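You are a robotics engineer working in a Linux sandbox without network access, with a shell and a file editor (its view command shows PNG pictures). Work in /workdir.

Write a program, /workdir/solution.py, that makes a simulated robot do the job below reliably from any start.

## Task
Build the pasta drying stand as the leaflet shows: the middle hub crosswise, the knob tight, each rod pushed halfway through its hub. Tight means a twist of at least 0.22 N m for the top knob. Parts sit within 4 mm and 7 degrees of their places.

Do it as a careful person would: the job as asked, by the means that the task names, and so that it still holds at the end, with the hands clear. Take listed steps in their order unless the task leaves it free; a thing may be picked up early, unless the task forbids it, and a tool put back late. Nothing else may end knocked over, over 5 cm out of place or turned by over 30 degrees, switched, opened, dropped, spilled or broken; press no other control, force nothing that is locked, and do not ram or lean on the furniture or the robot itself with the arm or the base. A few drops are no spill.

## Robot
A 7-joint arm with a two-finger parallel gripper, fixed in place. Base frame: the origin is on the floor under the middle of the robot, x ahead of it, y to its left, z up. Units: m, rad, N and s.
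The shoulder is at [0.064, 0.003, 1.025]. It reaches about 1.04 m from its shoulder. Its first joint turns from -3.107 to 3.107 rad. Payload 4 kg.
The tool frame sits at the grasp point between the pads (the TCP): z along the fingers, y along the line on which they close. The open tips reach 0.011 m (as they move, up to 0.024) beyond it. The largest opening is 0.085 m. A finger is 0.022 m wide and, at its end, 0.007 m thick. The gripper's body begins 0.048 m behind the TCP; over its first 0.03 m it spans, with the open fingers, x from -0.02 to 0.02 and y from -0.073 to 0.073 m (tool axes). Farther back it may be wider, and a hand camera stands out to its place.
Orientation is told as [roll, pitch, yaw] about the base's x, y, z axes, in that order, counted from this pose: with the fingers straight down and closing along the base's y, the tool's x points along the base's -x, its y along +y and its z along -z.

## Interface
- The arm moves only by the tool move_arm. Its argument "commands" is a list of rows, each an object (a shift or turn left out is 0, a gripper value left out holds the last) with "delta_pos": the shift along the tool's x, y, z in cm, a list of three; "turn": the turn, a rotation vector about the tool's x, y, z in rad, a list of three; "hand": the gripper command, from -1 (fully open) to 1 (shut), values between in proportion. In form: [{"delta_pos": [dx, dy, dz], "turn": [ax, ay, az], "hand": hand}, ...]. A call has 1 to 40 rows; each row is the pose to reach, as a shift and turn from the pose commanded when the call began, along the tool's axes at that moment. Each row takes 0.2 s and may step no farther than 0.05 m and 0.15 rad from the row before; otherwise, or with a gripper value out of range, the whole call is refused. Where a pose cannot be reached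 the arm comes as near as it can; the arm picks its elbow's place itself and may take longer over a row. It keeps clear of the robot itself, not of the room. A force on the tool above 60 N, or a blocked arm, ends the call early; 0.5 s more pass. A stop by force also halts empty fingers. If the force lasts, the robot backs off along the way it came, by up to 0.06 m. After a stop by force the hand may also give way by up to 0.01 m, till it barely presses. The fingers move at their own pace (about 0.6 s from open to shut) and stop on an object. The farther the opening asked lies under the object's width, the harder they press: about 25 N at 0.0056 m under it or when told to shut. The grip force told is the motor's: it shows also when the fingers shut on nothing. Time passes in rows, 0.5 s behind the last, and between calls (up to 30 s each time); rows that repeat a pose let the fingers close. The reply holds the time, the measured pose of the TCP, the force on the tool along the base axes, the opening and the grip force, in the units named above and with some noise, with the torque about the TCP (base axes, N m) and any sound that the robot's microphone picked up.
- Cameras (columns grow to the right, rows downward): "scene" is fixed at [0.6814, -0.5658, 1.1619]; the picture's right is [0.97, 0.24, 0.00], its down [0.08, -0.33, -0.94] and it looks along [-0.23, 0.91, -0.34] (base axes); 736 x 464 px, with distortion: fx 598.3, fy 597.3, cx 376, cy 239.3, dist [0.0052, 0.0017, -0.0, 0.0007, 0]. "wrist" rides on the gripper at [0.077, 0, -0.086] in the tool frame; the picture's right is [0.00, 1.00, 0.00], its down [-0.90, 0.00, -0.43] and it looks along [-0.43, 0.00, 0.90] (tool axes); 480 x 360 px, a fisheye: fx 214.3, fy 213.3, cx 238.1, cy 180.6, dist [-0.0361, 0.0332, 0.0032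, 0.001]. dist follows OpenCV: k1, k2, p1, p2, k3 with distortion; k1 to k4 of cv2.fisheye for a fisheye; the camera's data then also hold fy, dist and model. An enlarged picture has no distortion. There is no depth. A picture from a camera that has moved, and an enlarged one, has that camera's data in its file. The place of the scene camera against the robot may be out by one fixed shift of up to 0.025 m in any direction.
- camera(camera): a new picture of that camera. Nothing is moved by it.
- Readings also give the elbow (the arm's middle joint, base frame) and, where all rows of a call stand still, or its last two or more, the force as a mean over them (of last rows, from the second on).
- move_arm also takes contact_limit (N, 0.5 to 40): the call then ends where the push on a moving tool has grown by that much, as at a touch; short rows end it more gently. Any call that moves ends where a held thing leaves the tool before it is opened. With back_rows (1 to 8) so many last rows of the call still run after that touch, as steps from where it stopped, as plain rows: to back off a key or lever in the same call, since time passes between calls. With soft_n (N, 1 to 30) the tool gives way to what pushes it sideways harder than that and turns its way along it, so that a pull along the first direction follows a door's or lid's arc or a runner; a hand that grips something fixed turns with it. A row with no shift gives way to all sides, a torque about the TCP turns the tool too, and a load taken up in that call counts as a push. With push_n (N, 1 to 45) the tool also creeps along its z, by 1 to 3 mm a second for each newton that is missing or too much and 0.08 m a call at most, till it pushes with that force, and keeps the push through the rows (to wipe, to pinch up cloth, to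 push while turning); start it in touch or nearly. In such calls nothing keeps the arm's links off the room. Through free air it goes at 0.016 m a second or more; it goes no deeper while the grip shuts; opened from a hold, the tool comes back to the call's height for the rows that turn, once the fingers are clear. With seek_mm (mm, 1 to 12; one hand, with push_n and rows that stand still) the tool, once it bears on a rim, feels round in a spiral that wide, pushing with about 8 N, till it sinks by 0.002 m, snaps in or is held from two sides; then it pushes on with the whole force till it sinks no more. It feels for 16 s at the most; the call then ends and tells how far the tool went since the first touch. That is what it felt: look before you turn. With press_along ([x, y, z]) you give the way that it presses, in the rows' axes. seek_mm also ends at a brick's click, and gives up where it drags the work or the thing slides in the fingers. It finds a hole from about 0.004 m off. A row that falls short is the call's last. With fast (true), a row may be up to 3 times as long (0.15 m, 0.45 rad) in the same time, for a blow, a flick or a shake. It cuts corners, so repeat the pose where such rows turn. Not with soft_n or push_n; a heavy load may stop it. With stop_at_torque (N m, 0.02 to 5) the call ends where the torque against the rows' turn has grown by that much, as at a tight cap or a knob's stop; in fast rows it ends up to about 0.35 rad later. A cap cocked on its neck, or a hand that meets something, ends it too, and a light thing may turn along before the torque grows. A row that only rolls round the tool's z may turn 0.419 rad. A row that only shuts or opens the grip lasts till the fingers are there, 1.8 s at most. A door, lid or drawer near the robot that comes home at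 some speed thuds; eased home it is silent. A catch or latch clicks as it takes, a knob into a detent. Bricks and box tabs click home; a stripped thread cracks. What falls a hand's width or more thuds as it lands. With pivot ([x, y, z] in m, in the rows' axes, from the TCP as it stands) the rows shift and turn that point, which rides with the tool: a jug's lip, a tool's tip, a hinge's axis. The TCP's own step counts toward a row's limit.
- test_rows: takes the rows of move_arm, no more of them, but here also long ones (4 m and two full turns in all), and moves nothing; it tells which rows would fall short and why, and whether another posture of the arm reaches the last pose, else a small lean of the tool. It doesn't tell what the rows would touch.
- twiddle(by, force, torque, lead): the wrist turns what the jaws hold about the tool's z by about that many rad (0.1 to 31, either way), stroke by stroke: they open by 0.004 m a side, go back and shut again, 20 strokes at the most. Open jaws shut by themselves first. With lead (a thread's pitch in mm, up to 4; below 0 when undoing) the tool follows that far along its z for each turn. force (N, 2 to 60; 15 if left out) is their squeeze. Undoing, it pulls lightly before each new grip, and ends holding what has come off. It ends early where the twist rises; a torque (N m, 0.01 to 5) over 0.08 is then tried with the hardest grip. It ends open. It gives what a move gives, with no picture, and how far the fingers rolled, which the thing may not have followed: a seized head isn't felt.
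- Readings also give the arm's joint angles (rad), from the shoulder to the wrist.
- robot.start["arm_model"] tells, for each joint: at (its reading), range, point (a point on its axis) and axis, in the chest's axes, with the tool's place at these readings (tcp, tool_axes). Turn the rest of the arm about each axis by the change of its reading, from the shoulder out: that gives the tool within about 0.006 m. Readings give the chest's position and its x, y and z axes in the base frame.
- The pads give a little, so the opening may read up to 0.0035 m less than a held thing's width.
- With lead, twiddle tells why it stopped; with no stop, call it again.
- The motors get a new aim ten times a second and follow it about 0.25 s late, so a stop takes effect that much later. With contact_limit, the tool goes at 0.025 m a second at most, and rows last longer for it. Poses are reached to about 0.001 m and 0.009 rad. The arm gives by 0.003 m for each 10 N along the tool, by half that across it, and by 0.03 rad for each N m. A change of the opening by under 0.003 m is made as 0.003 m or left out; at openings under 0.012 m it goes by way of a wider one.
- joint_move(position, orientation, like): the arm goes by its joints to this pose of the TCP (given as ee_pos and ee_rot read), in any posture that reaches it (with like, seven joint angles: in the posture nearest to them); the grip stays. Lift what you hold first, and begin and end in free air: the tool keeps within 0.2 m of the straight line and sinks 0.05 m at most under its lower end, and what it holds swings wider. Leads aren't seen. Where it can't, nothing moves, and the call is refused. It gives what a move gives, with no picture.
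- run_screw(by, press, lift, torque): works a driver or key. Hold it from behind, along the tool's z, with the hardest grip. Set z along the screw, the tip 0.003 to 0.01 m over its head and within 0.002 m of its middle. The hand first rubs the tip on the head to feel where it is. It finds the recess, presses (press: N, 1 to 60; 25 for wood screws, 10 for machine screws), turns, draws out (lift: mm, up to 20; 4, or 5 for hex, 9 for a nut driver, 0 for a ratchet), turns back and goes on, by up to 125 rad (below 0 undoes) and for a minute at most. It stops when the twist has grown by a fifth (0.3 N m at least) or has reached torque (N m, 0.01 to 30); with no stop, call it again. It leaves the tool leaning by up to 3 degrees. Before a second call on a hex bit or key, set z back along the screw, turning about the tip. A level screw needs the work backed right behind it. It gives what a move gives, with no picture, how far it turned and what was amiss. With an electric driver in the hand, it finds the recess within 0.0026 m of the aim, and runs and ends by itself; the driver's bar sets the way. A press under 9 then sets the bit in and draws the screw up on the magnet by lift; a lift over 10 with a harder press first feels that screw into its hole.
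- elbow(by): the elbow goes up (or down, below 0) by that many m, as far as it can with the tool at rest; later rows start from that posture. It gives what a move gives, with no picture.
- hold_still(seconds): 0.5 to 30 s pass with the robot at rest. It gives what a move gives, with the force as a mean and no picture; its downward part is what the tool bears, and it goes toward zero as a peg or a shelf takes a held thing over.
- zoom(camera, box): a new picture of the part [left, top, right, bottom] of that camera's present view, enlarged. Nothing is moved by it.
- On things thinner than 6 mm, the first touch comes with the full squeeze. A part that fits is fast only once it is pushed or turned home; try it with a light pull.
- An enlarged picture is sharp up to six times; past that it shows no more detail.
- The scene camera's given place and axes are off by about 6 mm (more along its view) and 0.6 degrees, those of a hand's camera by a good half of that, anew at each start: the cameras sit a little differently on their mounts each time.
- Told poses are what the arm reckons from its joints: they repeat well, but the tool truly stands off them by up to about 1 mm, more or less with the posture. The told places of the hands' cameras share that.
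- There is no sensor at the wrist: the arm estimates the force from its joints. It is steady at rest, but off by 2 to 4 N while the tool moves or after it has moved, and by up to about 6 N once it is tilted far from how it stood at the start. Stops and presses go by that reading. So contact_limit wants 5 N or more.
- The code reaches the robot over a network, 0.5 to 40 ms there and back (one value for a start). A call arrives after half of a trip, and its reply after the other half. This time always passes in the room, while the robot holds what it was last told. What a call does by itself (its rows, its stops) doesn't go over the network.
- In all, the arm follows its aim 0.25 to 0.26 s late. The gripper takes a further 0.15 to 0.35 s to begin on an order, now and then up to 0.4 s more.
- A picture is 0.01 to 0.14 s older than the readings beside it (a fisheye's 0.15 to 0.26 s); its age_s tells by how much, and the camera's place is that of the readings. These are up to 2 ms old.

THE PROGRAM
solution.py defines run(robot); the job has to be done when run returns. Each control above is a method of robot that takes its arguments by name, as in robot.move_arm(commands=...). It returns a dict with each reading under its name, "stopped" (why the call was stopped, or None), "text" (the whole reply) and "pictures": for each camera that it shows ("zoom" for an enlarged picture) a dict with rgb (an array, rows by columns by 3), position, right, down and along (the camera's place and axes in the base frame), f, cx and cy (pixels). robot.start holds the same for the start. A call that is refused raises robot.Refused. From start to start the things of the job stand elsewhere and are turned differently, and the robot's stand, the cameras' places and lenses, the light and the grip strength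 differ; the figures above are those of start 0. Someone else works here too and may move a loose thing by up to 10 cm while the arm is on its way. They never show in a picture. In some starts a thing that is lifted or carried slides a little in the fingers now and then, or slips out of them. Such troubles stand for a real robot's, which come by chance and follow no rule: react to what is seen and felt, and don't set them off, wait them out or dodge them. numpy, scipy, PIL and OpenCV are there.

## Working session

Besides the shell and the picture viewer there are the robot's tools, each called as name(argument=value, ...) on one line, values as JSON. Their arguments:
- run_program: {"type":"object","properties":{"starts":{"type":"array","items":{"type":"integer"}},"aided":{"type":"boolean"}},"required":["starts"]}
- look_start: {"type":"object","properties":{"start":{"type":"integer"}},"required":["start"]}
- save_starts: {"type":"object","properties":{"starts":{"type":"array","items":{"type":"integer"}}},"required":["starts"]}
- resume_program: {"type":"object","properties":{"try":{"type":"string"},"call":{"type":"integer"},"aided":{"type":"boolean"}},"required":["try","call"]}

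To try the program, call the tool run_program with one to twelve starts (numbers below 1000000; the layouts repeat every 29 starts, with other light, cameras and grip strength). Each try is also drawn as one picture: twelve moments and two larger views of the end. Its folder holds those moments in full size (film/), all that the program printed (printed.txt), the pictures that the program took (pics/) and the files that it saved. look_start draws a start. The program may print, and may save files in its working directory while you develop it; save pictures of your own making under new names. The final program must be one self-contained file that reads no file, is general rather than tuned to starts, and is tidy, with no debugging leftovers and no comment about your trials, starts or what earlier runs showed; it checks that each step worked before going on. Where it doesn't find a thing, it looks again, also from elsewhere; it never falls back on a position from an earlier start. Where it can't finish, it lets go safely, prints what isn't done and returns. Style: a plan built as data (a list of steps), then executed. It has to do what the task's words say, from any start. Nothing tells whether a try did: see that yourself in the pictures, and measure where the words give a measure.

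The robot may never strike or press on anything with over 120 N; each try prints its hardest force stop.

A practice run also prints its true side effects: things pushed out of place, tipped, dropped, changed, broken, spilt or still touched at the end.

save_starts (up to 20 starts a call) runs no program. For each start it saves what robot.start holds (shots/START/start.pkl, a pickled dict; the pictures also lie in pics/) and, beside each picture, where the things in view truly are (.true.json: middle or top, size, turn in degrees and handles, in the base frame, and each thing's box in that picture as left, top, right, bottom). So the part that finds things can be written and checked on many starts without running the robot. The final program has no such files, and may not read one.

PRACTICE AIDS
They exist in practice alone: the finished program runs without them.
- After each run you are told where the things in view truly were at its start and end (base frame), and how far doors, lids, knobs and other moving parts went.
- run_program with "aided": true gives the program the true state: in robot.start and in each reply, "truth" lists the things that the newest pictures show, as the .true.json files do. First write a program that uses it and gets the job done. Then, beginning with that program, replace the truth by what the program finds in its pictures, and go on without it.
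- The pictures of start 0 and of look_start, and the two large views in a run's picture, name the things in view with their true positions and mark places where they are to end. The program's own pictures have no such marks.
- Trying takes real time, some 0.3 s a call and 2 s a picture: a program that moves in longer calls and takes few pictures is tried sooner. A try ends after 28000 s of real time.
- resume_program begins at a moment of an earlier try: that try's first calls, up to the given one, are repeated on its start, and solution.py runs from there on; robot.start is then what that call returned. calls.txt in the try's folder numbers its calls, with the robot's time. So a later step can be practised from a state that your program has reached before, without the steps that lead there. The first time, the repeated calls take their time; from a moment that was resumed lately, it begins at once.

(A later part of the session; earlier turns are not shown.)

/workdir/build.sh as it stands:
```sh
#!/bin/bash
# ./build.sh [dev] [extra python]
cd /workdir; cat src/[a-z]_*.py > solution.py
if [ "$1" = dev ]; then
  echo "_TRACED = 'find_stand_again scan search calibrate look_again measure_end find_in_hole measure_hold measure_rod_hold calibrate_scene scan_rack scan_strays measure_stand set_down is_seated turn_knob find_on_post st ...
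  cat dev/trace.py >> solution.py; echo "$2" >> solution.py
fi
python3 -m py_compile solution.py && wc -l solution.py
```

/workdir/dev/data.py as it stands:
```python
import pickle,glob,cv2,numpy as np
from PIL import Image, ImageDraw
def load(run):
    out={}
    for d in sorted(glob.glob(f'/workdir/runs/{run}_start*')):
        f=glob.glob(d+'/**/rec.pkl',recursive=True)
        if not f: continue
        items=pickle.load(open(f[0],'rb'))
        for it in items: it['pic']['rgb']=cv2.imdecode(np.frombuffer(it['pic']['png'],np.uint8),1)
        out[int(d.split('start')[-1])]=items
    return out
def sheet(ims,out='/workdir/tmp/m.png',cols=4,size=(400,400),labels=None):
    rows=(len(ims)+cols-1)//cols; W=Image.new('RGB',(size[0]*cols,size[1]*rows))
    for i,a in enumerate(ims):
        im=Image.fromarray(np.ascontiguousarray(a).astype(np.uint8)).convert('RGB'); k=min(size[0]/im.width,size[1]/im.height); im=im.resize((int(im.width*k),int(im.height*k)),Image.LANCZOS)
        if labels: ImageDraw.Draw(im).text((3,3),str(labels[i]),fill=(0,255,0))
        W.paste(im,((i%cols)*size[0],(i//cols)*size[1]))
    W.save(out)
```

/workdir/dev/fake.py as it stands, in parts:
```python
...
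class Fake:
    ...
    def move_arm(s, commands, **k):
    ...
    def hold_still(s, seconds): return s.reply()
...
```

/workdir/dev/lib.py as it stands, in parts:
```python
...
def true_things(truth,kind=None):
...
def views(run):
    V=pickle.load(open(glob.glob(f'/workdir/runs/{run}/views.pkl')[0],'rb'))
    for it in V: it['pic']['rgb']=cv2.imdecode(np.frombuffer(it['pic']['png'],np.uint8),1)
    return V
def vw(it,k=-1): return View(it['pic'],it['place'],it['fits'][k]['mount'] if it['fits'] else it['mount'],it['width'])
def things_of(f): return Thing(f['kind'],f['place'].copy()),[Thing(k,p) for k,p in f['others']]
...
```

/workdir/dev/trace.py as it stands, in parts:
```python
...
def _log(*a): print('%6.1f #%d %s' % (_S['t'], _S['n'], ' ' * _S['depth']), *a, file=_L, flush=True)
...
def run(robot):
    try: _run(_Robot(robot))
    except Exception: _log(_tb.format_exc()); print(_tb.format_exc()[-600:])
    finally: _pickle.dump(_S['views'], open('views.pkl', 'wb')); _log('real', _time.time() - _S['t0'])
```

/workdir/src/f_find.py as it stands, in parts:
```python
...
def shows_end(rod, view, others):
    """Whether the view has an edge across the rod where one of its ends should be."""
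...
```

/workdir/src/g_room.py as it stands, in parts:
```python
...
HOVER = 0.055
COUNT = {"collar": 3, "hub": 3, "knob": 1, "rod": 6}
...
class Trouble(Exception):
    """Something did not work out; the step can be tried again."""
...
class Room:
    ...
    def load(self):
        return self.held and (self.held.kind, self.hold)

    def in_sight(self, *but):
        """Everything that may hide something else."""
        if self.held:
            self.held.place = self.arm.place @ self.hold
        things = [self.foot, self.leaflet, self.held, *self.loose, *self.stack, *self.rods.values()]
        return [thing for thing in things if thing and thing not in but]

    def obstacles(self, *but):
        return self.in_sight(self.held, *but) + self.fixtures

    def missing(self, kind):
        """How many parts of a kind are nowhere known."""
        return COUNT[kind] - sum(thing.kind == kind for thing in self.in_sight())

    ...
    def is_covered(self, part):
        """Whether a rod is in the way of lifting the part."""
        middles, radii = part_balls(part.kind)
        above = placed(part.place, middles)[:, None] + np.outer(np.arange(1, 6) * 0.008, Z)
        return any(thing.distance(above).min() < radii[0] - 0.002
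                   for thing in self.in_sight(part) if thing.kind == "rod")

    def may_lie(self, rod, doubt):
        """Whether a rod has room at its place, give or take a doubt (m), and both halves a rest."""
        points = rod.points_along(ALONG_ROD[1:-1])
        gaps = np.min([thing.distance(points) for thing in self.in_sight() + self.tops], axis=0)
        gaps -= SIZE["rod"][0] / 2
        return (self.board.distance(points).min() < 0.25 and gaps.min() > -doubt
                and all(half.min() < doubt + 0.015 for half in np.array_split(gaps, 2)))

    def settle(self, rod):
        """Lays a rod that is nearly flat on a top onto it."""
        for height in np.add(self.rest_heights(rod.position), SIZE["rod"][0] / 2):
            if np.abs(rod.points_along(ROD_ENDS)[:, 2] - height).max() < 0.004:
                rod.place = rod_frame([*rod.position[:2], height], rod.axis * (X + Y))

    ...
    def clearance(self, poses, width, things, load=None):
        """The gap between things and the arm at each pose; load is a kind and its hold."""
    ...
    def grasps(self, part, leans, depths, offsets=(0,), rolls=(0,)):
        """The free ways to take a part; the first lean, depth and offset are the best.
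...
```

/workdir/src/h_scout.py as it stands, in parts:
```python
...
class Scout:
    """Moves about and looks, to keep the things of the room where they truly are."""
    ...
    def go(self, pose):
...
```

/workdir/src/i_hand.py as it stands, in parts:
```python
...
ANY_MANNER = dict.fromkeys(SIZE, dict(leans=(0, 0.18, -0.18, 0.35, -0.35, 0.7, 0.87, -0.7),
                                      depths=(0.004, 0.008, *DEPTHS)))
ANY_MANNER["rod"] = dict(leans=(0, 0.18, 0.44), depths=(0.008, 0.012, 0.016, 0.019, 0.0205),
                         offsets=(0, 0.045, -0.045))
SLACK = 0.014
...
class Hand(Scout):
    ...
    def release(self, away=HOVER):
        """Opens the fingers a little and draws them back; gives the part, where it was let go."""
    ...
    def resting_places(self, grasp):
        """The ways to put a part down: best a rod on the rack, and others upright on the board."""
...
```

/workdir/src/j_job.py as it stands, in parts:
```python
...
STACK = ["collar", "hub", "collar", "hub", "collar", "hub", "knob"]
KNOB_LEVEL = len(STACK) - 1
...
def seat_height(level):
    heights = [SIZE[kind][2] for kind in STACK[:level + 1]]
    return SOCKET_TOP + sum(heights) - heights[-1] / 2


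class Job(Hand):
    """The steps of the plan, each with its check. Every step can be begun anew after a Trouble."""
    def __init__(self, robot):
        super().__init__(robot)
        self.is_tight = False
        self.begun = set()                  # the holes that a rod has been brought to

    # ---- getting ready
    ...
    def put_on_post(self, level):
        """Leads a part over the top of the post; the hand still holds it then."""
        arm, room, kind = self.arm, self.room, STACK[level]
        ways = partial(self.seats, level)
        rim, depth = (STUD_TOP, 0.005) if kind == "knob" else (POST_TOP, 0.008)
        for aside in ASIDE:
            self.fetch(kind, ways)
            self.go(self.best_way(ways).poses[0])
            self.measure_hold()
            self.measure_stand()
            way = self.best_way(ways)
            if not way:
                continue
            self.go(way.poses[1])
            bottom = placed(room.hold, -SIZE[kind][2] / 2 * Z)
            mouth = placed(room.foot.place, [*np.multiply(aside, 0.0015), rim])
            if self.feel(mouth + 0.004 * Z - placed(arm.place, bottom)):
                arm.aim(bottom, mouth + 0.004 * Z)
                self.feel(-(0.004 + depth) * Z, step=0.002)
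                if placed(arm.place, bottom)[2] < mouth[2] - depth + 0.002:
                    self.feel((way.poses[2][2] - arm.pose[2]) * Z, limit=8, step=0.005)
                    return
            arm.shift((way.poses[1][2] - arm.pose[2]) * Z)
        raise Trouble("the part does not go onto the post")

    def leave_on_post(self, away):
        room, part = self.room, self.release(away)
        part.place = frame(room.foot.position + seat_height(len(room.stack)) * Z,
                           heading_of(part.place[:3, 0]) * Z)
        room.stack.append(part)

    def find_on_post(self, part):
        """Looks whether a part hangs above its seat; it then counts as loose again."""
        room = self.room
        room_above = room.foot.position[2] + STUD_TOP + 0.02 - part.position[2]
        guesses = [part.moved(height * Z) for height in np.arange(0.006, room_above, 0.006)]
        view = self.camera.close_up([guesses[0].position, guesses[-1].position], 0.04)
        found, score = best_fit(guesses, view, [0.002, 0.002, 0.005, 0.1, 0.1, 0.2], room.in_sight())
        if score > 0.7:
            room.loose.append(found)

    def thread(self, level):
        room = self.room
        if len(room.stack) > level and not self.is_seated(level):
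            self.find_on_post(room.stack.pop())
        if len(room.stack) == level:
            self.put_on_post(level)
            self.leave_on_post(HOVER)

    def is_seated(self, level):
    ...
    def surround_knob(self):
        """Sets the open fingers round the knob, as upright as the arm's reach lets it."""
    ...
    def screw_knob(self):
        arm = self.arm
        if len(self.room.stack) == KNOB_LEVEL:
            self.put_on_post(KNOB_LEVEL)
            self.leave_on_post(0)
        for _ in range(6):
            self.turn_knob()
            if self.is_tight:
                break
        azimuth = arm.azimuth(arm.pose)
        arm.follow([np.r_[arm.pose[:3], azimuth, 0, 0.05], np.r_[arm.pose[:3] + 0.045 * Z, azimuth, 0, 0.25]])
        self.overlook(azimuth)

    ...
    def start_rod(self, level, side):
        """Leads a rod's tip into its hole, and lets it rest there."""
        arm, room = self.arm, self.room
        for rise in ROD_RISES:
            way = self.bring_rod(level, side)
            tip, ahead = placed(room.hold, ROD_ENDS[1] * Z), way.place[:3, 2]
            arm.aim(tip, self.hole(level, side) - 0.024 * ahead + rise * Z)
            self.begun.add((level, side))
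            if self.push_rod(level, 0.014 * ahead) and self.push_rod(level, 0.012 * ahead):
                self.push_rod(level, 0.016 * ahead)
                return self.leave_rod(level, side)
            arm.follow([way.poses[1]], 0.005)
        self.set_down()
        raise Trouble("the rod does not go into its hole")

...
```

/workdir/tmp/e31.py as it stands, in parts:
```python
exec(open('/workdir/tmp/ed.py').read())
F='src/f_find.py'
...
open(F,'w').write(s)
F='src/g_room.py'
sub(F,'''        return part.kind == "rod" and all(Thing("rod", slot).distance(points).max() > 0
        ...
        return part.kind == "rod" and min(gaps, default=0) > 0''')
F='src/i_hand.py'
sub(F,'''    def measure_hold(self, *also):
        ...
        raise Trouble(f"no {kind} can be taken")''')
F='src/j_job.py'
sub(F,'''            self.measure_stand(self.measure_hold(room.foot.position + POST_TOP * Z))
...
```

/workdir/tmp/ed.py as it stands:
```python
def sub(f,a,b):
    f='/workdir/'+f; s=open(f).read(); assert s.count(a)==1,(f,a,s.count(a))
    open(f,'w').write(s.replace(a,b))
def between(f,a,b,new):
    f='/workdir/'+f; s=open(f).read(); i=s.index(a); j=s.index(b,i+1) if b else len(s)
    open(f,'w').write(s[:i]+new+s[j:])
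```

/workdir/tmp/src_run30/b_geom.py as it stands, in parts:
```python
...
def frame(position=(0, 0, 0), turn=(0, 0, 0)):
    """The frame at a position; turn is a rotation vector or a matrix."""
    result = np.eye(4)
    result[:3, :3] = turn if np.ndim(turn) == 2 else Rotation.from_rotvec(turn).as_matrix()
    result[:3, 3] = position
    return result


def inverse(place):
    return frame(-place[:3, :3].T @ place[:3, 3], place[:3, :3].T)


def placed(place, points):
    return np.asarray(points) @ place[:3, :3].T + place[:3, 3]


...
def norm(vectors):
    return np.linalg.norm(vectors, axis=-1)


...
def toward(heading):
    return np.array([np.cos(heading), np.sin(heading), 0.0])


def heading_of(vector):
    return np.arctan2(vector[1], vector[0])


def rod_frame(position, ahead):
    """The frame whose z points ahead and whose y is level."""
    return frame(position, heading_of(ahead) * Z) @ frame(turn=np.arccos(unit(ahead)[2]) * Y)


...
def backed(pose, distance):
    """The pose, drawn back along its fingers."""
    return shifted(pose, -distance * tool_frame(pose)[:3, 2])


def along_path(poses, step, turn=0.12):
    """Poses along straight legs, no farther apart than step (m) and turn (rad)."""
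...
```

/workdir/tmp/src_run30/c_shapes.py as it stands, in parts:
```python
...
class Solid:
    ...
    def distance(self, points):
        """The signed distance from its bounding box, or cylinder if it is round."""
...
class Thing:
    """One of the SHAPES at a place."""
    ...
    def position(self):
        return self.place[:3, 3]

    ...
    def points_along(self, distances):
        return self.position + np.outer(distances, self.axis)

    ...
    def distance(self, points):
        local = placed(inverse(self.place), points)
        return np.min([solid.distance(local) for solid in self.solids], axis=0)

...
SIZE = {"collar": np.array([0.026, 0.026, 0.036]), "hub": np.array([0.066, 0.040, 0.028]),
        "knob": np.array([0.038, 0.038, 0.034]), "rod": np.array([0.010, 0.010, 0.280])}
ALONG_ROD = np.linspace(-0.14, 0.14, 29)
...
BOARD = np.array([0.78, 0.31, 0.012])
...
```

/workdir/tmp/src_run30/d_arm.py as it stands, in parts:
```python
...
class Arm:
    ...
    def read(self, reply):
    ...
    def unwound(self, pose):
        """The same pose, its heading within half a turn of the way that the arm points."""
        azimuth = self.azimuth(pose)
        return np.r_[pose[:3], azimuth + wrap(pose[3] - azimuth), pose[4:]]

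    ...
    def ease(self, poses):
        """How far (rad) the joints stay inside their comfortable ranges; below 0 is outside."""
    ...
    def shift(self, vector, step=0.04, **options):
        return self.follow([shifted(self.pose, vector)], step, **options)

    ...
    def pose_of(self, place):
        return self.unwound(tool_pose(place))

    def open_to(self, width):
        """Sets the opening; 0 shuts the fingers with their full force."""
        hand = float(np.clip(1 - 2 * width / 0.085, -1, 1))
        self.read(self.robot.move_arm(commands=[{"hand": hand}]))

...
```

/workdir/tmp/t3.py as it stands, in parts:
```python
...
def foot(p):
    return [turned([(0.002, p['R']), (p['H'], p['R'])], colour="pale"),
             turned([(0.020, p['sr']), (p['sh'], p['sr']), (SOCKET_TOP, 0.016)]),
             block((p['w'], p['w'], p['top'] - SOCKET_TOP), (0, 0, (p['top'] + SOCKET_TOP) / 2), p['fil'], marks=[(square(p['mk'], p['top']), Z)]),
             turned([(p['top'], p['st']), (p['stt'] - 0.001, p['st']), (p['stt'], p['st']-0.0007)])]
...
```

View /workdir/tmp/m.png

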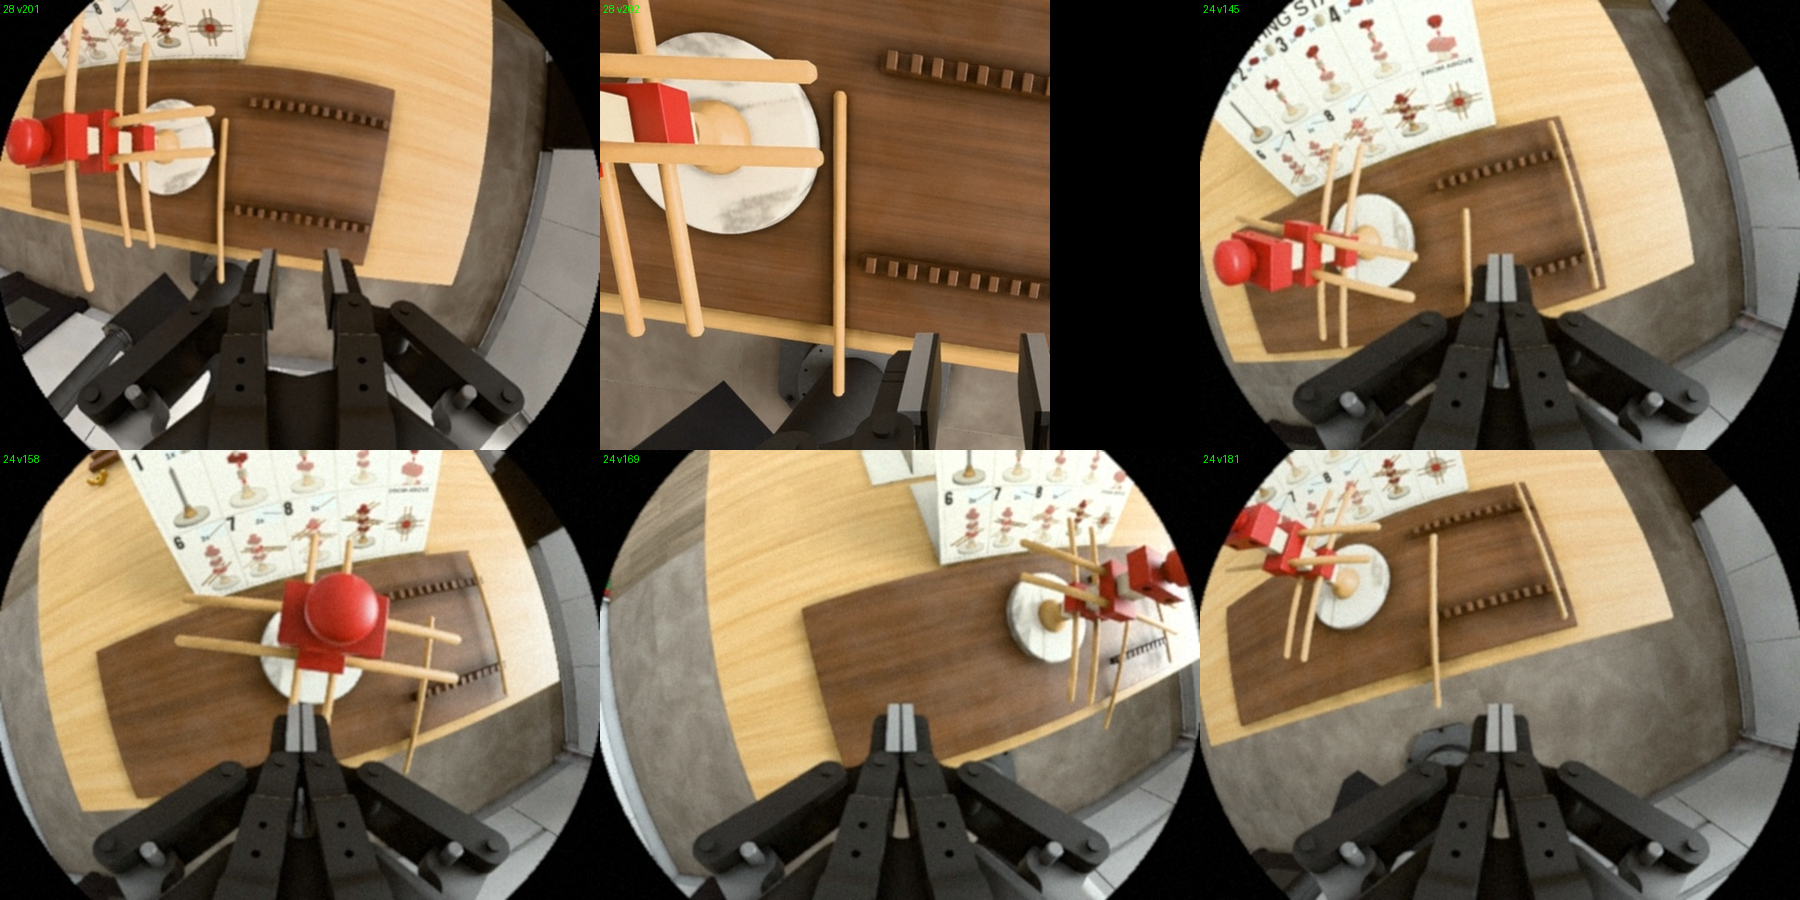

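```bash
cd /workdir && cat >> dev/lib.py <<'E'

def rebuild(run,V,i,k=-1):
    """A Job whose room is as at view i."""
    n=int(run.split('start')[1])%29
    class R:
        class Refused(Exception): pass
        start=pickle.load(open(f'/workdir/shots/{n}/start.pkl','rb'))
    job=Job(R); room=job.room; job.arm.place=V[i]['place']; job.arm.pose=job.arm.pose_of(V[i]['place']); job.arm.width=V[i]['width']
    t,o=things_of(V[i]['fits'][k])
    room.foot=next(x for x in o if x.kind=='foot'); room.leaflet=next((x for x in o if x.kind=='leaflet'),None)
    on=lambda x: norm((x.position-room.foot.position)[:2])<0.03 and x.position[2]>0.82
    room.stack=[x for x in o if x.kind in('collar','hub','knob') and on(x)]
    room.rods={j:x for j,x in enumerate(o) if x.kind=='rod' and on(x)}
    room.loose=[x for x in o if x.kind in COUNT and not on(x)]
    room.board=[things_of(f)[0] for it in V for f in it['fits'] if f['kind']=='board'][-1]; room.tops=[room.board,Thing('table',room.board.place)]
    T=json.load(open(f'/workdir/shots/{n}/pics/000_scene.true.json'))['things']
    room.rack=[rod_frame(x.position,toward(np.pi/4)) for x in true_things(T,'rod')]
    room.fixtures[1:]=[Thing('rails',p) for p in room.rack]
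    return job,t
E
cat > tmp/s6.py <<'E'
import json
exec(open('/workdir/dev/lib.py').read())
V=views('031_start24')
for i in (151,162,183):
    job,t=rebuild('031_start24',V,i); room=job.room; v=vw(V[i])
    print(i,t.position,t.axis,room.may_lie(t,0.015),shows_end(t,v,room.in_sight()))
    pts=t.points_along(ALONG_ROD[1:-1]); print(np.round(1000*np.min([x.distance(pts) for x in room.in_sight()+room.tops],axis=0)-5))
print([x for x in V[151]['truth'] if x['name']=='drying rod' and x['centre'][2]<0.8])
V=views('031_start28')
job,t=rebuild('031_start28',V,98); room=job.room; print(t.position,t.axis,room.may_lie(t,0.004)); room.settle(t); print(t.position,t.axis); room.loose.append(t)
print(room.is_covered(t))
for g in room.grasps(t,**ANY_MANNER['rod']): print(g.cost,g.pose,len(list(job.resting_places(g))))
E
python3 tmp/s6.py
```

```text
151 [0.51 0.18 0.79] [0.84 0.47 0.28] False True
[ 7. 10. 13. 15. 18. 16. 13. 15. 17. 20. 23. 26. 29. 31. 34. 37. 40. 43. 45. 48. 51. 54. 56. 59. 62. 65. 68.]
162 [0.5  0.19 0.8 ] [0.76 0.5  0.41] False True
[ 4.  8. 12. 16. 20. 16. 16. 20. 24. 28. 32. 36. 41. 45. 49. 53. 57. 61. 65. 69. 73. 77. 81. 84. 81. 79. 78.]
183 [0.52 0.18 0.79] [0.84 0.47 0.28] False True
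[13. 15. 18. 21. 23. 19. 18. 20. 23. 26. 29. 32. 35. 37. 40. 43. 46. 49. 52. 54. 57. 60. 63. 66. 69. 71. 74.]
[{'name': 'drying rod', 'centre': [0.512, 0.18, 0.776], 'size': [0.01, 0.01, 0.28], 'yaw': -59.0, 'tilt': 107, 'foot_top_z': [0.73, 0.822]}, {'name': 'drying rod', 'centre': [0.72, 0.107, 0.771], 'size': [0.01, 0.01, 0.28], 'yaw': -45.0, 'tilt': 90, 'foot_top_z': [0.766, 0.776]}]
[0.39 0.25 0.76] [0.65 0.76 0.  ] True
[0.39 0.25 0.76] [0.65 0.76 0.  ]
False
```

```bash
cd /workdir && cat > tmp/s6.py <<'E'
import json
exec(open('/workdir/dev/lib.py').read())
V=views('031_start28')
job,t=rebuild('031_start28',V,98); room=job.room; room.settle(t); room.loose.append(t); arm=job.arm
print(room.board.position*1000,t.position*1000)
for sign in (1,-1):
  for off in (0,0.045,-0.045,0.09,-0.09):
    h=heading_of(sign*t.axis); pose=arm.unwound(backed(np.r_[t.position+off*t.axis,h,0,0],0.0205))
    ap=along_path([backed(pose,HOVER),pose],0.012)
    print(sign,off,'floor %.4f'%room.clearance(pose,0.01,room.tops)[0],'ease %.2f'%arm.ease(ap).min(),[(o.kind,round(1000*room.clearance(ap,0.019,[o]).min())) for o in room.obstacles(t) if room.clearance(ap,0.019,[o]).min()<0.01])
E
python3 tmp/s6.py
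```

```text
[357.35 401.2  751.23] [394.02 245.59 756.23]
1 0 floor 0.0009 ease 0.49 [('rod', -2), ('rails', -2)]
1 0.045 floor 0.0009 ease 0.64 [('foot', 7), ('rod', 2)]
1 -0.045 floor 0.0009 ease 0.35 [('rod', -5)]
1 0.09 floor 0.0009 ease 0.80 [('foot', -2), ('hub', -3), ('rod', 6)]
1 -0.09 floor 0.0078 ease 0.21 []
-1 0 floor 0.0009 ease -0.41 [('rod', -2), ('rails', -2)]
-1 0.045 floor 0.0009 ease -0.43 [('foot', 7), ('rod', 2)]
-1 -0.045 floor 0.0009 ease -0.38 [('rod', -5)]
-1 0.09 floor 0.0009 ease -0.45 [('foot', -2), ('hub', -3), ('rod', 6)]
-1 -0.09 floor 0.0078 ease -0.35 []
```

```bash
cd /workdir && cat > tmp/e32.py <<'E'
exec(open('/workdir/tmp/ed.py').read())
F='src/g_room.py'
between(F,'    def may_lie(','    def settle(','''    def may_lie(self, rod, doubt):
        """Whether a rod has room at its place near the board, give or take a doubt (m)."""
        points = rod.points_along(ALONG_ROD[1:-1])
        gap = min(thing.distance(points).min() for thing in self.in_sight() + [self.board])
        table = self.board.position[2] - BOARD[2]
        return (self.board.distance(points).min() < 0.25
                and min(gap, rod.position[2] - table) > SIZE["rod"][0] / 2 - doubt)

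''')
F='src/i_hand.py'
sub(F,'offsets=(0, 0.045, -0.045))','offsets=(0, 0.03, -0.03, 0.055, -0.055, 0.09, -0.09, 0.12, -0.12))')
F='src/j_job.py'
sub(F,'''        self.begun = set()                  # the holes that a rod has been brought to
''','''        self.begun = {}                     # the levels and holes that a part has been brought to
''')
sub(F,'''            self.begun.add((level, side))
''','''            self.begun[level, side] = way.place
''')
sub(F,'''            self.go(way.poses[1])
            bottom''','''            self.begun[level] = way.place
            self.go(way.poses[1])
            bottom''')
between(F,'    def leave_on_post(','    def find_on_post(','''    def add_to_stack(self, level, away):
        """Leaves a part on the post, unless one was lost just there: that is looked for first."""
        room, kind = self.room, STACK[level]
        if not (level in self.begun and room.missing(kind)):
            self.put_on_post(level)
            self.release(away)
        place = self.begun.pop(level)
        room.stack.append(Thing(kind, frame(room.foot.position + seat_height(level) * Z,
                                            place[:3, :3])))

''')
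sub(F,'''            self.put_on_post(level)
            self.leave_on_post(HOVER)
''','''            self.add_to_stack(level, HOVER)
''')
sub(F,'''            self.put_on_post(KNOB_LEVEL)
            self.leave_on_post(0)
''','''            self.add_to_stack(KNOB_LEVEL, 0)
''')
E
python3 tmp/e32.py; grep -n "def surround_knob" -A36 src/j_job.py
```

```text
142:    def surround_knob(self):
143-        """Sets the open fingers round the knob, as upright as the arm's reach lets it."""
144-        arm = self.arm
145-        point = self.room.stack[KNOB_LEVEL].position + 0.014 * Z
146-        poses = [np.r_[point, arm.azimuth(point), 0, lean] for lean in np.arange(0, 0.2, 0.01)]
147-        pose = next((pose for pose in poses if arm.ease(pose)[0] > -0.05), poses[-1])
148-        if norm(arm.pose[:3] - point) > 0.015:
149-            arm.open_to(SIZE["knob"][0] + SLACK)
150-            self.go(backed(pose, 0.035))
151-        arm.follow([pose], 0.01)
152-        arm.aim(0 * Z, point)
153-
154-    def turn_knob(self):
155-        """Turns the knob on by some turns, if the fingers find it; notes whether it resists."""
156-        arm, room = self.arm, self.room
157-        self.surround_knob()
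158-        arm.open_to(0)
159-        if arm.width < SIZE["knob"][0] - 0.005:
160-            room.stack.pop()
161-            arm.open_to(SIZE["knob"][0] + SLACK)
162-            raise Trouble("the knob is not on the post")
163-        arm.read(self.robot.twiddle(by=31, force=15, torque=KNOB_TORQUE, lead=KNOB_LEAD))
164-        self.is_tight = "torque" in (arm.stopped or "")
165-
166-    def screw_knob(self):
167-        arm = self.arm
168-        if len(self.room.stack) == KNOB_LEVEL:
169-            self.add_to_stack(KNOB_LEVEL, 0)
170-        for _ in range(6):
171-            self.turn_knob()
172-            if self.is_tight:
173-                break
174-        azimuth = arm.azimuth(arm.pose)
175-        arm.follow([np.r_[arm.pose[:3], azimuth, 0, 0.05], np.r_[arm.pose[:3] + 0.045 * Z, azimuth, 0, 0.25]])
176-        self.overlook(azimuth)
177-
178-    def is_knob_tight(self):
```

```bash
cd /workdir && python3 - <<'E'
exec(open('/workdir/tmp/ed.py').read())
sub('src/j_job.py','''            arm.open_to(SIZE["knob"][0] + SLACK)
            raise Trouble("the knob is not on the post")''','''            arm.open_to(SIZE["knob"][0] + SLACK)
            arm.shift(0.045 * Z)
            raise Trouble("the knob is not on the post")''')
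E
cat > dev/drop2.py <<'E'
# dev: drop collars and hubs once somewhere on their way; probe the knob's tightness
TRIES = 6
_E = dict(done=set(), level=None, legs=0, at=0, rng=None)
_pp = Job.put_on_post
def _pp2(self, level):
    if _E['rng'] is None: _E['rng'] = np.random.default_rng(int(self.room.foot.position[1] * 1e6))
    _E['level'] = level; _E['legs'] = 0; _E['at'] = _E['rng'].choice([1, 2, 2, 3, 3, 4, 5, 6, 7, 99] if level < 6 else [6, 7, 99])
    try: return _pp(self, level)
    finally: _E['level'] = None
Job.put_on_post = _pp2
_mg3 = Scout.mind_grip
def _mg4(self):
    room, arm = self.room, self.arm
    if room.held and _E['level'] is not None and _E['level'] not in _E['done']:
        room.in_sight(); off = np.abs(placed(inverse(room.board.place), room.held.position)[:2])
        near = norm((room.held.position - room.foot.position)[:2]) < 0.003 and room.held.position[2] < 1.04
        if _E['legs'] >= _E['at'] and (off < BOARD[:2] / 2 - [0.02, 0.05]).all() and (_E['level'] < 6 or near):
            _E['done'].add(_E['level']); _log('DROP', room.held.kind, (room.held.position - room.foot.position) * 1000)
            arm.open_to(arm.width + 0.008); arm.read(self.robot.hold_still(seconds=1)); arm.open_to(0); arm.read(self.robot.hold_still(seconds=1))
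        _E['legs'] += 1
    return _mg3(self)
Scout.mind_grip = _mg4
_tk = Job.turn_knob
def _tk2(self):
    _tk(self)
    if self.is_tight:
        arm = self.arm
        def yaws():
            self.robot.camera(camera='scene'); return [(t['name'], t['yaw']) for t in _S['truth'] if t['name'] in ('top knob', 'marble foot')]
        self.surround_knob(); _log('PROBE before', yaws()); arm.open_to(0)
        r = self.robot.hold_still(seconds=1); _log('PROBE rest', r['wrist_torque'])
        for k in range(8):
            r = arm.read(self.robot.move_arm(commands=[{'turn': [0, 0, 0.012]}])); _log('PROBE', np.array(r['wrist_torque']) * 100, yaws())
            if abs(r['wrist_torque'][2]) > 0.28: break
        arm.open_to(0.054)
Job.turn_knob = _tk2
E
timeout 500 python3 dev/fake.py 13 && ./build.sh dev "$(cat dev/drop2.py)"
```

```text
13 True 1628 18s q3 0.55 lim 0.13 short 0 el 8 -0.4:3/55 0.4:3/60 0.4:7/74 -0.2:0/85 0.4:4/28 0.3:1/85 
2063 solution.py
```

run_program(starts=[59,61,62,65,67,68,71,85], aided=true)

```text
start 59: the program ran to its end; ended at 603 s after 510 calls; force stops 0; side effects: none; picture: runs/032_start59/film.png
truly, at the start (base frame, m): marble foot middle [0.402, 0.373, 0.89], turned -126.0 degrees; collar middle [0.302, 0.695, 0.758], turned -142.0 degrees; hub middle [0.081, 0.527, 0.766], turned -40.0 degrees; collar middle [0.241, 0.578, 0.77], turned 75.0 degrees; hub middle [0.145, 0.59, 0.766], turned -46.0 degrees; collar middle [0.167, 0.42, 0.77], turned -54.0 degrees; hub middle [0.202, 0.694, 0.766], turned 132.0 degrees; drying rod middle [0.483, 0.274, 0.771], turned -45.0 degrees; drying rod middle [0.509, 0.247, 0.771], turned -45.0 degrees; drying rod middle [0.535, 0.221, 0.771], turned -45.0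 degrees; drying rod middle [0.561, 0.195, 0.771], turned -45.0 degrees; drying rod middle [0.588, 0.169, 0.771], turned -45.0 degrees; drying rod middle [0.614, 0.143, 0.771], turned -45.0 degrees; top knob middle [0.211, 0.343, 0.769], turned 32.0 degrees; pasta board middle [0.357, 0.4, 0.756], turned -45.0 degrees; pasta stand leaflet middle [0.54, 0.582, 0.873], turned -45.0 degrees
truly, at the end (base frame, m): marble foot middle [0.368, 0.343, 0.89], turned -161.0 degrees; collar middle [0.369, 0.343, 0.904], turned 108.0 degrees; hub middle [0.369, 0.343, 0.872], turned -72.0 degrees; collar middle [0.369, 0.343, 0.84], turned 19.0 degrees; hub middle [0.369, 0.343, 0.936], turned -162.0 degrees; collar middle [0.368, 0.344, 0.968], turned -71.0 degrees; hub middle [0.202, 0.694, 0.766], turned 132.0 degrees; drying rod middle [0.483, 0.274, 0.771], turned -45.0 degrees; drying rod middle [0.509, 0.248, 0.771], turned -45.0 degrees; drying rod middle [0.535, 0.221, 0.771], turned -45.0 degrees; drying rod middle [0.561, 0.195, 0.771], turned -45.0 degrees; drying rod middle [0.588, 0.169, 0.771], turned -45.0 degrees; drying rod middle [0.614, 0.143, 0.771], turned -45.0 degrees; top knob middle [0.211, 0.343, 0.769], turned 32.0 degrees; pasta board middle [0.357, 0.4, 0.756], turned -45.0 degrees
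put the first collar on the post: the part slipped out of the fingers
put the middle hub on the post, crosswise: the part slipped out of the fingers
put the third collar on the post: the stand is not where it was
put the third collar on the post: the part slipped out of the fingers
put the third collar on the post: the hand did not get where it should
put the third collar on the post: the hand did not get where it should
put the third collar on the post: the hand did not get where it should
put the third collar on the post: no collar can be taken
Not done: put the third collar on the post; put the top hub on the post; screw the knob on, tight; push the first rod of the lowest hub halfway through; push the second rod of the lowest hub halfway through; push the first rod of the middle hub halfway through; push the second rod of the middle hub halfway through; push the first rod of the top hub halfway through; push the second rod of the top hub halfway through; see that every rod is still halfway through

start 61: the program ran to its end; ended at 629 s after 404 calls; force stops 0; side effects: pasta collar1 is still touched; pasta hub1 is still touched; picture: runs/032_start61/film.png
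truly, at the start (base frame, m): marble foot middle [0.489, 0.304, 0.89], turned -139.0 degrees; collar middle [0.17, 0.378, 0.77], turned 26.0 degrees; hub middle [0.152, 0.456, 0.766], turned -40.0 degrees; collar middle [0.335, 0.471, 0.77], turned -135.0 degrees; hub middle [0.216, 0.52, 0.766], turned -46.0 degrees; collar middle [0.302, 0.655, 0.77], turned -52.0 degrees; hub middle [0.238, 0.576, 0.766], turned 133.0 degrees; drying rod middle [0.554, 0.203, 0.771], turned -45.0 degrees; drying rod middle [0.58, 0.177, 0.771], turned -45.0 degrees; drying rod middle [0.606, 0.151, 0.771], turned -45.0 degrees; drying rod middle [0.632, 0.124, 0.771], turned -45.0 degrees; drying rod middle [0.658, 0.098, 0.771], turned -45.0 degrees; drying rod middle [0.684, 0.072, 0.771], turned -45.0 degrees; top knob middle [0.396, 0.181, 0.769], turned -30.0 degrees
truly, at the end (base frame, m): marble foot middle [0.489, 0.305, 0.89], turned -138.0 degrees; collar middle [0.446, 0.264, 0.837], turned 39.0 degrees; hub middle [0.489, 0.306, 0.904], turned -48.0 degrees; collar middle [0.489, 0.306, 0.84], turned -138.0 degrees; hub middle [0.489, 0.306, 0.968], turned -138.0 degrees; hub middle [0.237, 0.576, 0.766], turned 133.0 degrees; drying rod middle [0.554, 0.203, 0.771], turned -45.0 degrees; drying rod middle [0.58, 0.177, 0.771], turned -45.0 degrees; drying rod middle [0.606, 0.151, 0.771], turned -45.0 degrees; drying rod middle [0.632, 0.125, 0.771], turned -45.0 degrees; drying rod middle [0.658, 0.098, 0.771], turned -45.0 degrees; drying rod middle [0.684, 0.072, 0.771], turned -45.0 degrees; top knob middle [0.396, 0.181, 0.769], turned -30.0 degrees; pasta board middle [0.428, 0.329, 0.756], turned -45.0 degrees; pasta stand leaflet middle [0.611, 0.512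, 0.873], turned -45.0 degrees
put the first collar on the post: the part slipped out of the fingers
put the first collar on the post: the part slipped out of the fingers
put the first collar on the post: the hand did not get where it should
put the lowest hub on the post: the part slipped out of the fingers
put the second collar on the post: the part slipped out of the fingers
put the middle hub on the post, crosswise: the part slipped out of the fingers
put the third collar on the post: the part slipped out of the fingers
put the third collar on the post: there is no clear way
put the third collar on the post: there is no clear way
put the third collar on the post: there is no clear way
put the third collar on the post: there is no clear way
put the third collar on the post: there is no clear way
draw the hand clear: there is no clear way
draw the hand clear: there is no clear way
draw the hand clear: there is no clear way
draw the hand clear: there is no clear way
draw the hand clear: there is no clear way
draw the hand clear: there is no clear way
Not done: put the third collar on the post; put the top hub on the post; screw the knob on, tight; push the first rod of the lowest hub halfway through; push the second rod of the lowest hub halfway through; push the first rod of the middle hub halfway through; push the second rod of the middle hub halfway through; push the first rod of the top hub halfway through; push the second rod of the top hub halfway through; see that every rod is still halfway through

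start 62: the program ran to its end; ended at 1309 s after 885 calls; force stops 0; side effects: none; picture: runs/032_start62/film.png
truly, at the start (base frame, m): marble foot middle [0.484, 0.487, 0.89], turned 38.0 degrees; collar middle [0.393, 0.365, 0.77], turned 7.0 degrees; hub middle [0.161, 0.534, 0.766], turned 102.0 degrees; collar middle [0.543, 0.362, 0.77], turned -48.0 degrees; hub middle [0.251, 0.626, 0.766], turned -46.0 degrees; collar middle [0.171, 0.639, 0.77], turned -42.0 degrees; hub middle [0.354, 0.667, 0.766], turned 119.0 degrees; drying rod middle [0.589, 0.309, 0.771], turned -45.0 degrees; drying rod middle [0.615, 0.283, 0.771], turned -45.0 degrees; drying rod middle [0.641, 0.257, 0.771], turned -45.0 degrees; drying rod middle [0.668, 0.231, 0.771], turned -45.0 degrees; drying rod middle [0.694, 0.204, 0.771], turned -45.0 degrees; drying rod middle [0.72, 0.178, 0.771], turned -45.0 degrees; top knob middle [0.304, 0.453, 0.769], turned -51.0 degrees; pasta board middle [0.463, 0.435, 0.756], turned -45.0 degrees
truly, at the end (base frame, m): marble foot middle [0.484, 0.487, 0.89], turned 38.0 degrees; collar middle [0.484, 0.487, 0.968], turned 38.0 degrees; hub middle [0.484, 0.488, 0.936], turned 37.0 degrees; collar middle [0.484, 0.488, 0.904], turned -53.0 degrees; hub middle [0.484, 0.487, 1.0], turned 128.0 degrees; collar middle [0.484, 0.487, 0.84], turned -51.0 degrees; hub middle [0.484, 0.487, 0.872], turned 123.0 degrees; drying rod middle [0.474, 0.504, 0.871], turned -57.0 degrees; drying rod middle [0.495, 0.47, 0.871], turned -57.0 degrees; drying rod middle [0.5, 0.5, 0.935], turned 38.0 degrees; drying rod middle [0.468, 0.476, 0.935], turned 37.0 degrees; drying rod middle [0.472, 0.503, 0.999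], turned -52.0 degrees; drying rod middle [0.497, 0.471, 0.999], turned -53.0 degrees; top knob middle [0.484, 0.487, 1.031], turned -77.0 degrees
put the first collar on the post: the part slipped out of the fingers
put the lowest hub on the post: the part slipped out of the fingers
put the second collar on the post: the part slipped out of the fingers
put the middle hub on the post, crosswise: the part slipped out of the fingers
put the third collar on the post: the part slipped out of the fingers
The stand is built.

start 65: the program ran to its end; ended at 135 s after 112 calls; force stops 1, the hardest at 69 N; side effects: none; picture: runs/032_start65/film.png
truly, at the start (base frame, m): marble foot middle [0.476, 0.416, 0.89], turned -156.0 degrees; collar middle [0.305, 0.395, 0.77], turned 22.0 degrees; hub middle [0.152, 0.527, 0.766], turned -40.0 degrees; collar middle [0.116, 0.618, 0.77], turned 168.0 degrees; hub middle [0.216, 0.59, 0.766], turned -46.0 degrees; collar middle [0.223, 0.684, 0.77], turned -118.0 degrees; hub middle [0.32, 0.722, 0.766], turned -21.0 degrees; drying rod middle [0.554, 0.274, 0.771], turned -45.0 degrees; drying rod middle [0.58, 0.247, 0.771], turned -45.0 degrees; drying rod middle [0.606, 0.221, 0.771], turned -45.0 degrees; drying rod middle [0.632, 0.195, 0.771], turned -45.0 degrees; drying rod middle [0.658, 0.169, 0.771], turned -45.0 degrees; drying rod middle [0.684, 0.143, 0.771], turned -45.0 degrees; top knob middle [0.426, 0.205, 0.769], turned 37.0 degrees
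truly, at the end (base frame, m): marble foot middle [0.409, 0.367, 0.89], turned -158.0 degrees; collar middle [0.41, 0.367, 0.84], turned 23.0 degrees; hub middle [0.152, 0.527, 0.766], turned -40.0 degrees; collar middle [0.116, 0.618, 0.77], turned 168.0 degrees; hub middle [0.216, 0.59, 0.766], turned -46.0 degrees; collar middle [0.223, 0.684, 0.77], turned -118.0 degrees; hub middle [0.32, 0.722, 0.766], turned -21.0 degrees; drying rod middle [0.554, 0.274, 0.771], turned -45.0 degrees; drying rod middle [0.58, 0.247, 0.771], turned -45.0 degrees; drying rod middle [0.606, 0.221, 0.771], turned -45.0 degrees; drying rod middle [0.632, 0.195, 0.771], turned -45.0 degrees; drying rod middle [0.658, 0.169, 0.771], turned -45.0 degrees; drying rod middle [0.684, 0.143, 0.771], turned -45.0 degrees; top knob middle [0.426, 0.205, 0.769], turned 37.0 degrees; pasta board middle [0.428, 0.399, 0.756], turned -45.0 degrees
put the first collar on the post: the part slipped out of the fingers
put the first collar on the post: the hand did not get where it should
put the first collar on the post: the hand did not get where it should
put the first collar on the post: the hand did not get where it should
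put the first collar on the post: the hand did not get where it should
put the first collar on the post: the hand did not get where it should
draw the hand clear: the hand did not get where it should
Not done: put the first collar on the post; put the lowest hub on the post; put the second collar on the post; put the middle hub on the post, crosswise; put the third collar on the post; put the top hub on the post; screw the knob on, tight; push the first rod of the lowest hub halfway through; push the second rod of the lowest hub halfway through; push the first rod of the middle hub halfway through; push the second rod of the middle hub halfway through; push the first rod of the top hub halfway through; push the second rod of the top hub halfway through; see that every rod is still halfway through

start 67: the program ran to its end; ended at 428 s after 314 calls; force stops 0; side effects: none; picture: runs/032_start67/film.png
truly, at the start (base frame, m): marble foot middle [0.426, 0.361, 0.89], turned -145.0 degrees; collar middle [0.235, 0.604, 0.77], turned -31.0 degrees; hub middle [0.102, 0.503, 0.766], turned -40.0 degrees; collar middle [0.328, 0.595, 0.77], turned -114.0 degrees; hub middle [0.221, 0.513, 0.766], turned 62.0 degrees; collar middle [0.299, 0.666, 0.77], turned 45.0 degrees; hub middle [0.19, 0.706, 0.766], turned -54.0 degrees; drying rod middle [0.504, 0.251, 0.771], turned -45.0 degrees; drying rod middle [0.53, 0.224, 0.771], turned -45.0 degrees; drying rod middle [0.557, 0.198, 0.771], turned -45.0 degrees; drying rod middle [0.583, 0.172, 0.771], turned -45.0 degrees; drying rod middle [0.609, 0.146, 0.771], turned -45.0 degrees; drying rod middle [0.635, 0.12, 0.771], turned -45.0 degrees; top knob middle [0.15, 0.428, 0.769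], turned 97.0 degrees; pasta board middle [0.378, 0.376, 0.756], turned -45.0 degrees; pasta stand leaflet middle [0.575, 0.547, 0.873], turned -45.0 degrees
truly, at the end (base frame, m): marble foot middle [0.426, 0.361, 0.89], turned -145.0 degrees; collar middle [0.426, 0.36, 0.968], turned -55.0 degrees; hub middle [0.426, 0.36, 0.872], turned -51.0 degrees; collar middle [0.426, 0.361, 0.84], turned -144.0 degrees; hub middle [0.377, 0.325, 0.788], turned 129.0 degrees; collar middle [0.426, 0.361, 0.904], turned 35.0 degrees; hub middle [0.426, 0.36, 0.936], turned -146.0 degrees; drying rod middle [0.504, 0.251, 0.771], turned -45.0 degrees; drying rod middle [0.53, 0.224, 0.771], turned -45.0 degrees; drying rod middle [0.557, 0.198, 0.771], turned -45.0 degrees; drying rod middle [0.583, 0.172, 0.771], turned -45.0 degrees; drying rod middle [0.609, 0.146, 0.771], turned -45.0 degrees; drying rod middle [0.635, 0.12, 0.771], turned -45.0 degrees; top knob middle [0.15, 0.428, 0.769], turned 97.0 degrees; pasta board middle [0.378, 0.376, 0.756], turned -45.0 degrees
put the first collar on the post: the part slipped out of the fingers
put the lowest hub on the post: the part slipped out of the fingers
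put the middle hub on the post, crosswise: the part slipped out of the fingers
put the middle hub on the post, crosswise: the part slipped out of the fingers
put the third collar on the post: the part slipped out of the fingers
put the top hub on the post: no hub can be taken
put the top hub on the post: no hub can be taken
put the top hub on the post: no hub can be taken
put the top hub on the post: no hub can be taken
put the top hub on the post: no hub can be taken
put the top hub on the post: no hub can be taken
Not done: put the top hub on the post; screw the knob on, tight; push the first rod of the lowest hub halfway through; push the second rod of the lowest hub halfway through; push the first rod of the middle hub halfway through; push the second rod of the middle hub halfway through; push the first rod of the top hub halfway through; push the second rod of the top hub halfway through; see that every rod is still halfway through

start 68: the program ran to its end; ended at 244 s after 183 calls; force stops 2, the hardest at 66 N; side effects: none; picture: runs/032_start68/film.png
truly, at the start (base frame, m): marble foot middle [0.327, 0.515, 0.89], turned 46.0 degrees; collar middle [0.289, 0.392, 0.77], turned 155.0 degrees; hub middle [0.081, 0.527, 0.766], turned -40.0 degrees; collar middle [0.26, 0.616, 0.77], turned -159.0 degrees; hub middle [0.145, 0.59, 0.766], turned -46.0 degrees; collar middle [0.537, 0.388, 0.77], turned -100.0 degrees; hub middle [0.16, 0.701, 0.766], turned 22.0 degrees; drying rod middle [0.483, 0.274, 0.771], turned -45.0 degrees; drying rod middle [0.509, 0.247, 0.771], turned -45.0 degrees; drying rod middle [0.535, 0.221, 0.771], turned -45.0 degrees; drying rod middle [0.561, 0.195, 0.771], turned -45.0 degrees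; drying rod middle [0.588, 0.169, 0.771], turned -45.0 degrees; drying rod middle [0.614, 0.143, 0.771], turned -45.0 degrees; top knob middle [0.184, 0.39, 0.769], turned 160.0 degrees; pasta board middle [0.357, 0.4, 0.756], turned -45.0 degrees
truly, at the end (base frame, m): marble foot middle [0.273, 0.512, 0.905], turned 98.0 degrees; collar middle [0.269, 0.524, 0.857], turned -82.0 degrees; hub middle [0.081, 0.527, 0.766], turned -40.0 degrees; collar middle [0.257, 0.621, 0.77], turned -159.0 degrees; hub middle [0.145, 0.59, 0.766], turned -46.0 degrees; collar middle [0.442, 0.399, 0.77], turned -44.0 degrees; hub middle [0.16, 0.701, 0.766], turned 22.0 degrees; drying rod middle [0.483, 0.274, 0.771], turned -45.0 degrees; drying rod middle [0.509, 0.247, 0.771], turned -45.0 degrees; drying rod middle [0.535, 0.221, 0.771], turned -45.0 degrees; drying rod middle [0.561, 0.195, 0.771], turned -45.0 degrees; drying rod middle [0.588, 0.169, 0.771], turned -45.0 degrees; drying rod middle [0.614, 0.143, 0.771], turned -45.0 degrees; top knob middle [0.184, 0.39, 0.769], turned 160.0 degrees; pasta board middle [0.357, 0.4, 0.756], turned -45.0 degrees
put the first collar on the post: the part slipped out of the fingers
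put the first collar on the post: the hand did not get where it should
put the first collar on the post: the hand did not get where it should
put the first collar on the post: the hand did not get where it should
put the first collar on the post: the stand is not where it was
put the first collar on the post: the hand did not get where it should
draw the hand clear: the hand did not get where it should
Not done: put the first collar on the post; put the lowest hub on the post; put the second collar on the post; put the middle hub on the post, crosswise; put the third collar on the post; put the top hub on the post; screw the knob on, tight; push the first rod of the lowest hub halfway through; push the second rod of the lowest hub halfway through; push the first rod of the middle hub halfway through; push the second rod of the middle hub halfway through; push the first rod of the top hub halfway through; push the second rod of the top hub halfway through; see that every rod is still halfway through

start 71: the program ran to its end; ended at 1330 s after 828 calls; force stops 0; side effects: none; picture: runs/032_start71/film.png
truly, at the start (base frame, m): marble foot middle [0.417, 0.555, 0.89], turned -36.0 degrees; collar middle [0.231, 0.57, 0.77], turned 125.0 degrees; hub middle [0.108, 0.637, 0.766], turned -40.0 degrees; collar middle [0.268, 0.523, 0.77], turned -43.0 degrees; hub middle [0.207, 0.712, 0.766], turned 113.0 degrees; collar middle [0.242, 0.64, 0.77], turned -47.0 degrees; hub middle [0.239, 0.796, 0.766], turned 163.0 degrees; drying rod middle [0.509, 0.383, 0.771], turned -45.0 degrees; drying rod middle [0.535, 0.357, 0.771], turned -45.0 degrees; drying rod middle [0.561, 0.331, 0.771], turned -45.0 degrees; drying rod middle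 [0.587, 0.304, 0.771], turned -45.0 degrees; drying rod middle [0.613, 0.278, 0.771], turned -45.0 degrees; drying rod middle [0.639, 0.252, 0.771], turned -45.0 degrees; top knob middle [0.256, 0.464, 0.769], turned 112.0 degrees
truly, at the end (base frame, m): marble foot middle [0.416, 0.555, 0.89], turned -36.0 degrees; collar middle [0.416, 0.555, 0.968], turned 53.0 degrees; hub middle [0.417, 0.555, 1.0], turned 144.0 degrees; collar middle [0.417, 0.556, 0.904], turned 53.0 degrees; hub middle [0.416, 0.556, 0.872], turned 143.0 degrees; collar middle [0.416, 0.556, 0.84], turned -35.0 degrees; hub middle [0.417, 0.556, 0.936], turned 52.0 degrees; drying rod middle [0.4, 0.568, 0.871], turned -36.0 degrees; drying rod middle [0.432, 0.543, 0.871], turned -37.0 degrees; drying rod middle [0.428, 0.572, 0.935], turned 52.0 degrees; drying rod middle [0.404, 0.541, 0.935], turned 53.0 degrees; drying rod middle [0.4, 0.566, 0.999], turned -35.0 degrees; drying rod middle [0.432, 0.543, 0.999], turned -37.0 degrees; top knob middle [0.416, 0.555, 1.031], turned 72.0 degrees
put the first collar on the post: the part slipped out of the fingers
put the second collar on the post: the part slipped out of the fingers
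put the middle hub on the post, crosswise: the part slipped out of the fingers
put the top hub on the post: the part slipped out of the fingers
The stand is built.

start 85: the program ran to its end; ended at 733 s after 557 calls; force stops 1, the hardest at 70 N; side effects: none; picture: runs/032_start85/film.png
truly, at the start (base frame, m): marble foot middle [0.29, 0.339, 0.89], turned -50.0 degrees; collar middle [0.078, 0.684, 0.77], turned 35.0 degrees; hub middle [0.064, 0.532, 0.766], turned -40.0 degrees; collar middle [0.093, 0.581, 0.77], turned -108.0 degrees; hub middle [0.285, 0.596, 0.766], turned 85.0 degrees; collar middle [-0.014, 0.584, 0.77], turned -173.0 degrees; hub middle [0.237, 0.691, 0.766], turned 167.0 degrees; drying rod middle [0.467, 0.281, 0.771], turned -45.0 degrees; drying rod middle [0.494, 0.255, 0.771], turned -45.0 degrees; drying rod middle [0.52, 0.229, 0.771], turned -45.0 degrees; drying rod middle [0.546, 0.203, 0.771], turned -45.0 degrees; drying rod middle [0.573, 0.177, 0.771], turned -45.0 degrees; drying rod middle [0.599, 0.151, 0.771], turned -45.0 degrees; top knob middle [0.146, 0.389, 0.769], turned 163.0 degrees; pasta board middle [0.341, 0.407, 0.756], turned -45.0 degrees
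truly, at the end (base frame, m): marble foot middle [0.265, 0.375, 0.89], turned -32.0 degrees; collar middle [0.078, 0.684, 0.77], turned 35.0 degrees; hub middle [0.265, 0.376, 0.908], turned -31.0 degrees; collar middle [0.264, 0.375, 0.84], turned -122.0 degrees; hub middle [0.453, 0.471, 0.772], turned 120.0 degrees; collar middle [0.265, 0.376, 0.876], turned 148.0 degrees; hub middle [0.265, 0.376, 0.936], turned 149.0 degrees; drying rod middle [0.467, 0.282, 0.771], turned -45.0 degrees; drying rod middle [0.494, 0.256, 0.771], turned -45.0 degrees; drying rod middle [0.52, 0.23, 0.771], turned -45.0 degrees; drying rod middle [0.546, 0.203, 0.771], turned -45.0 degrees; drying rod middle [0.573, 0.177, 0.771], turned -45.0 degrees; drying rod middle [0.599, 0.151, 0.771], turned -45.0 degrees; top knob middle [0.146, 0.389, 0.769], turned 163.0 degrees; pasta board middle [0.341, 0.407, 0.756], turned -45.0 degrees
put the first collar on the post: the part slipped out of the fingers
put the first collar on the post: the hand did not get where it should
put the first collar on the post: the hand did not get where it should
put the first collar on the post: the stand is not where it was
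put the lowest hub on the post: the part slipped out of the fingers
put the lowest hub on the post: the hand did not get where it should
put the lowest hub on the post: the hand did not get where it should
put the lowest hub on the post: the hand did not get where it should
put the lowest hub on the post: the hand did not get where it should
Not done: put the lowest hub on the post; put the second collar on the post; put the middle hub on the post, crosswise; put the third collar on the post; put the top hub on the post; screw the knob on, tight; push the first rod of the lowest hub halfway through; push the second rod of the lowest hub halfway through; push the first rod of the middle hub halfway through; push the second rod of the middle hub halfway through; push the first rod of the top hub halfway through; push the second rod of the top hub halfway through; see that every rod is still halfway through
```

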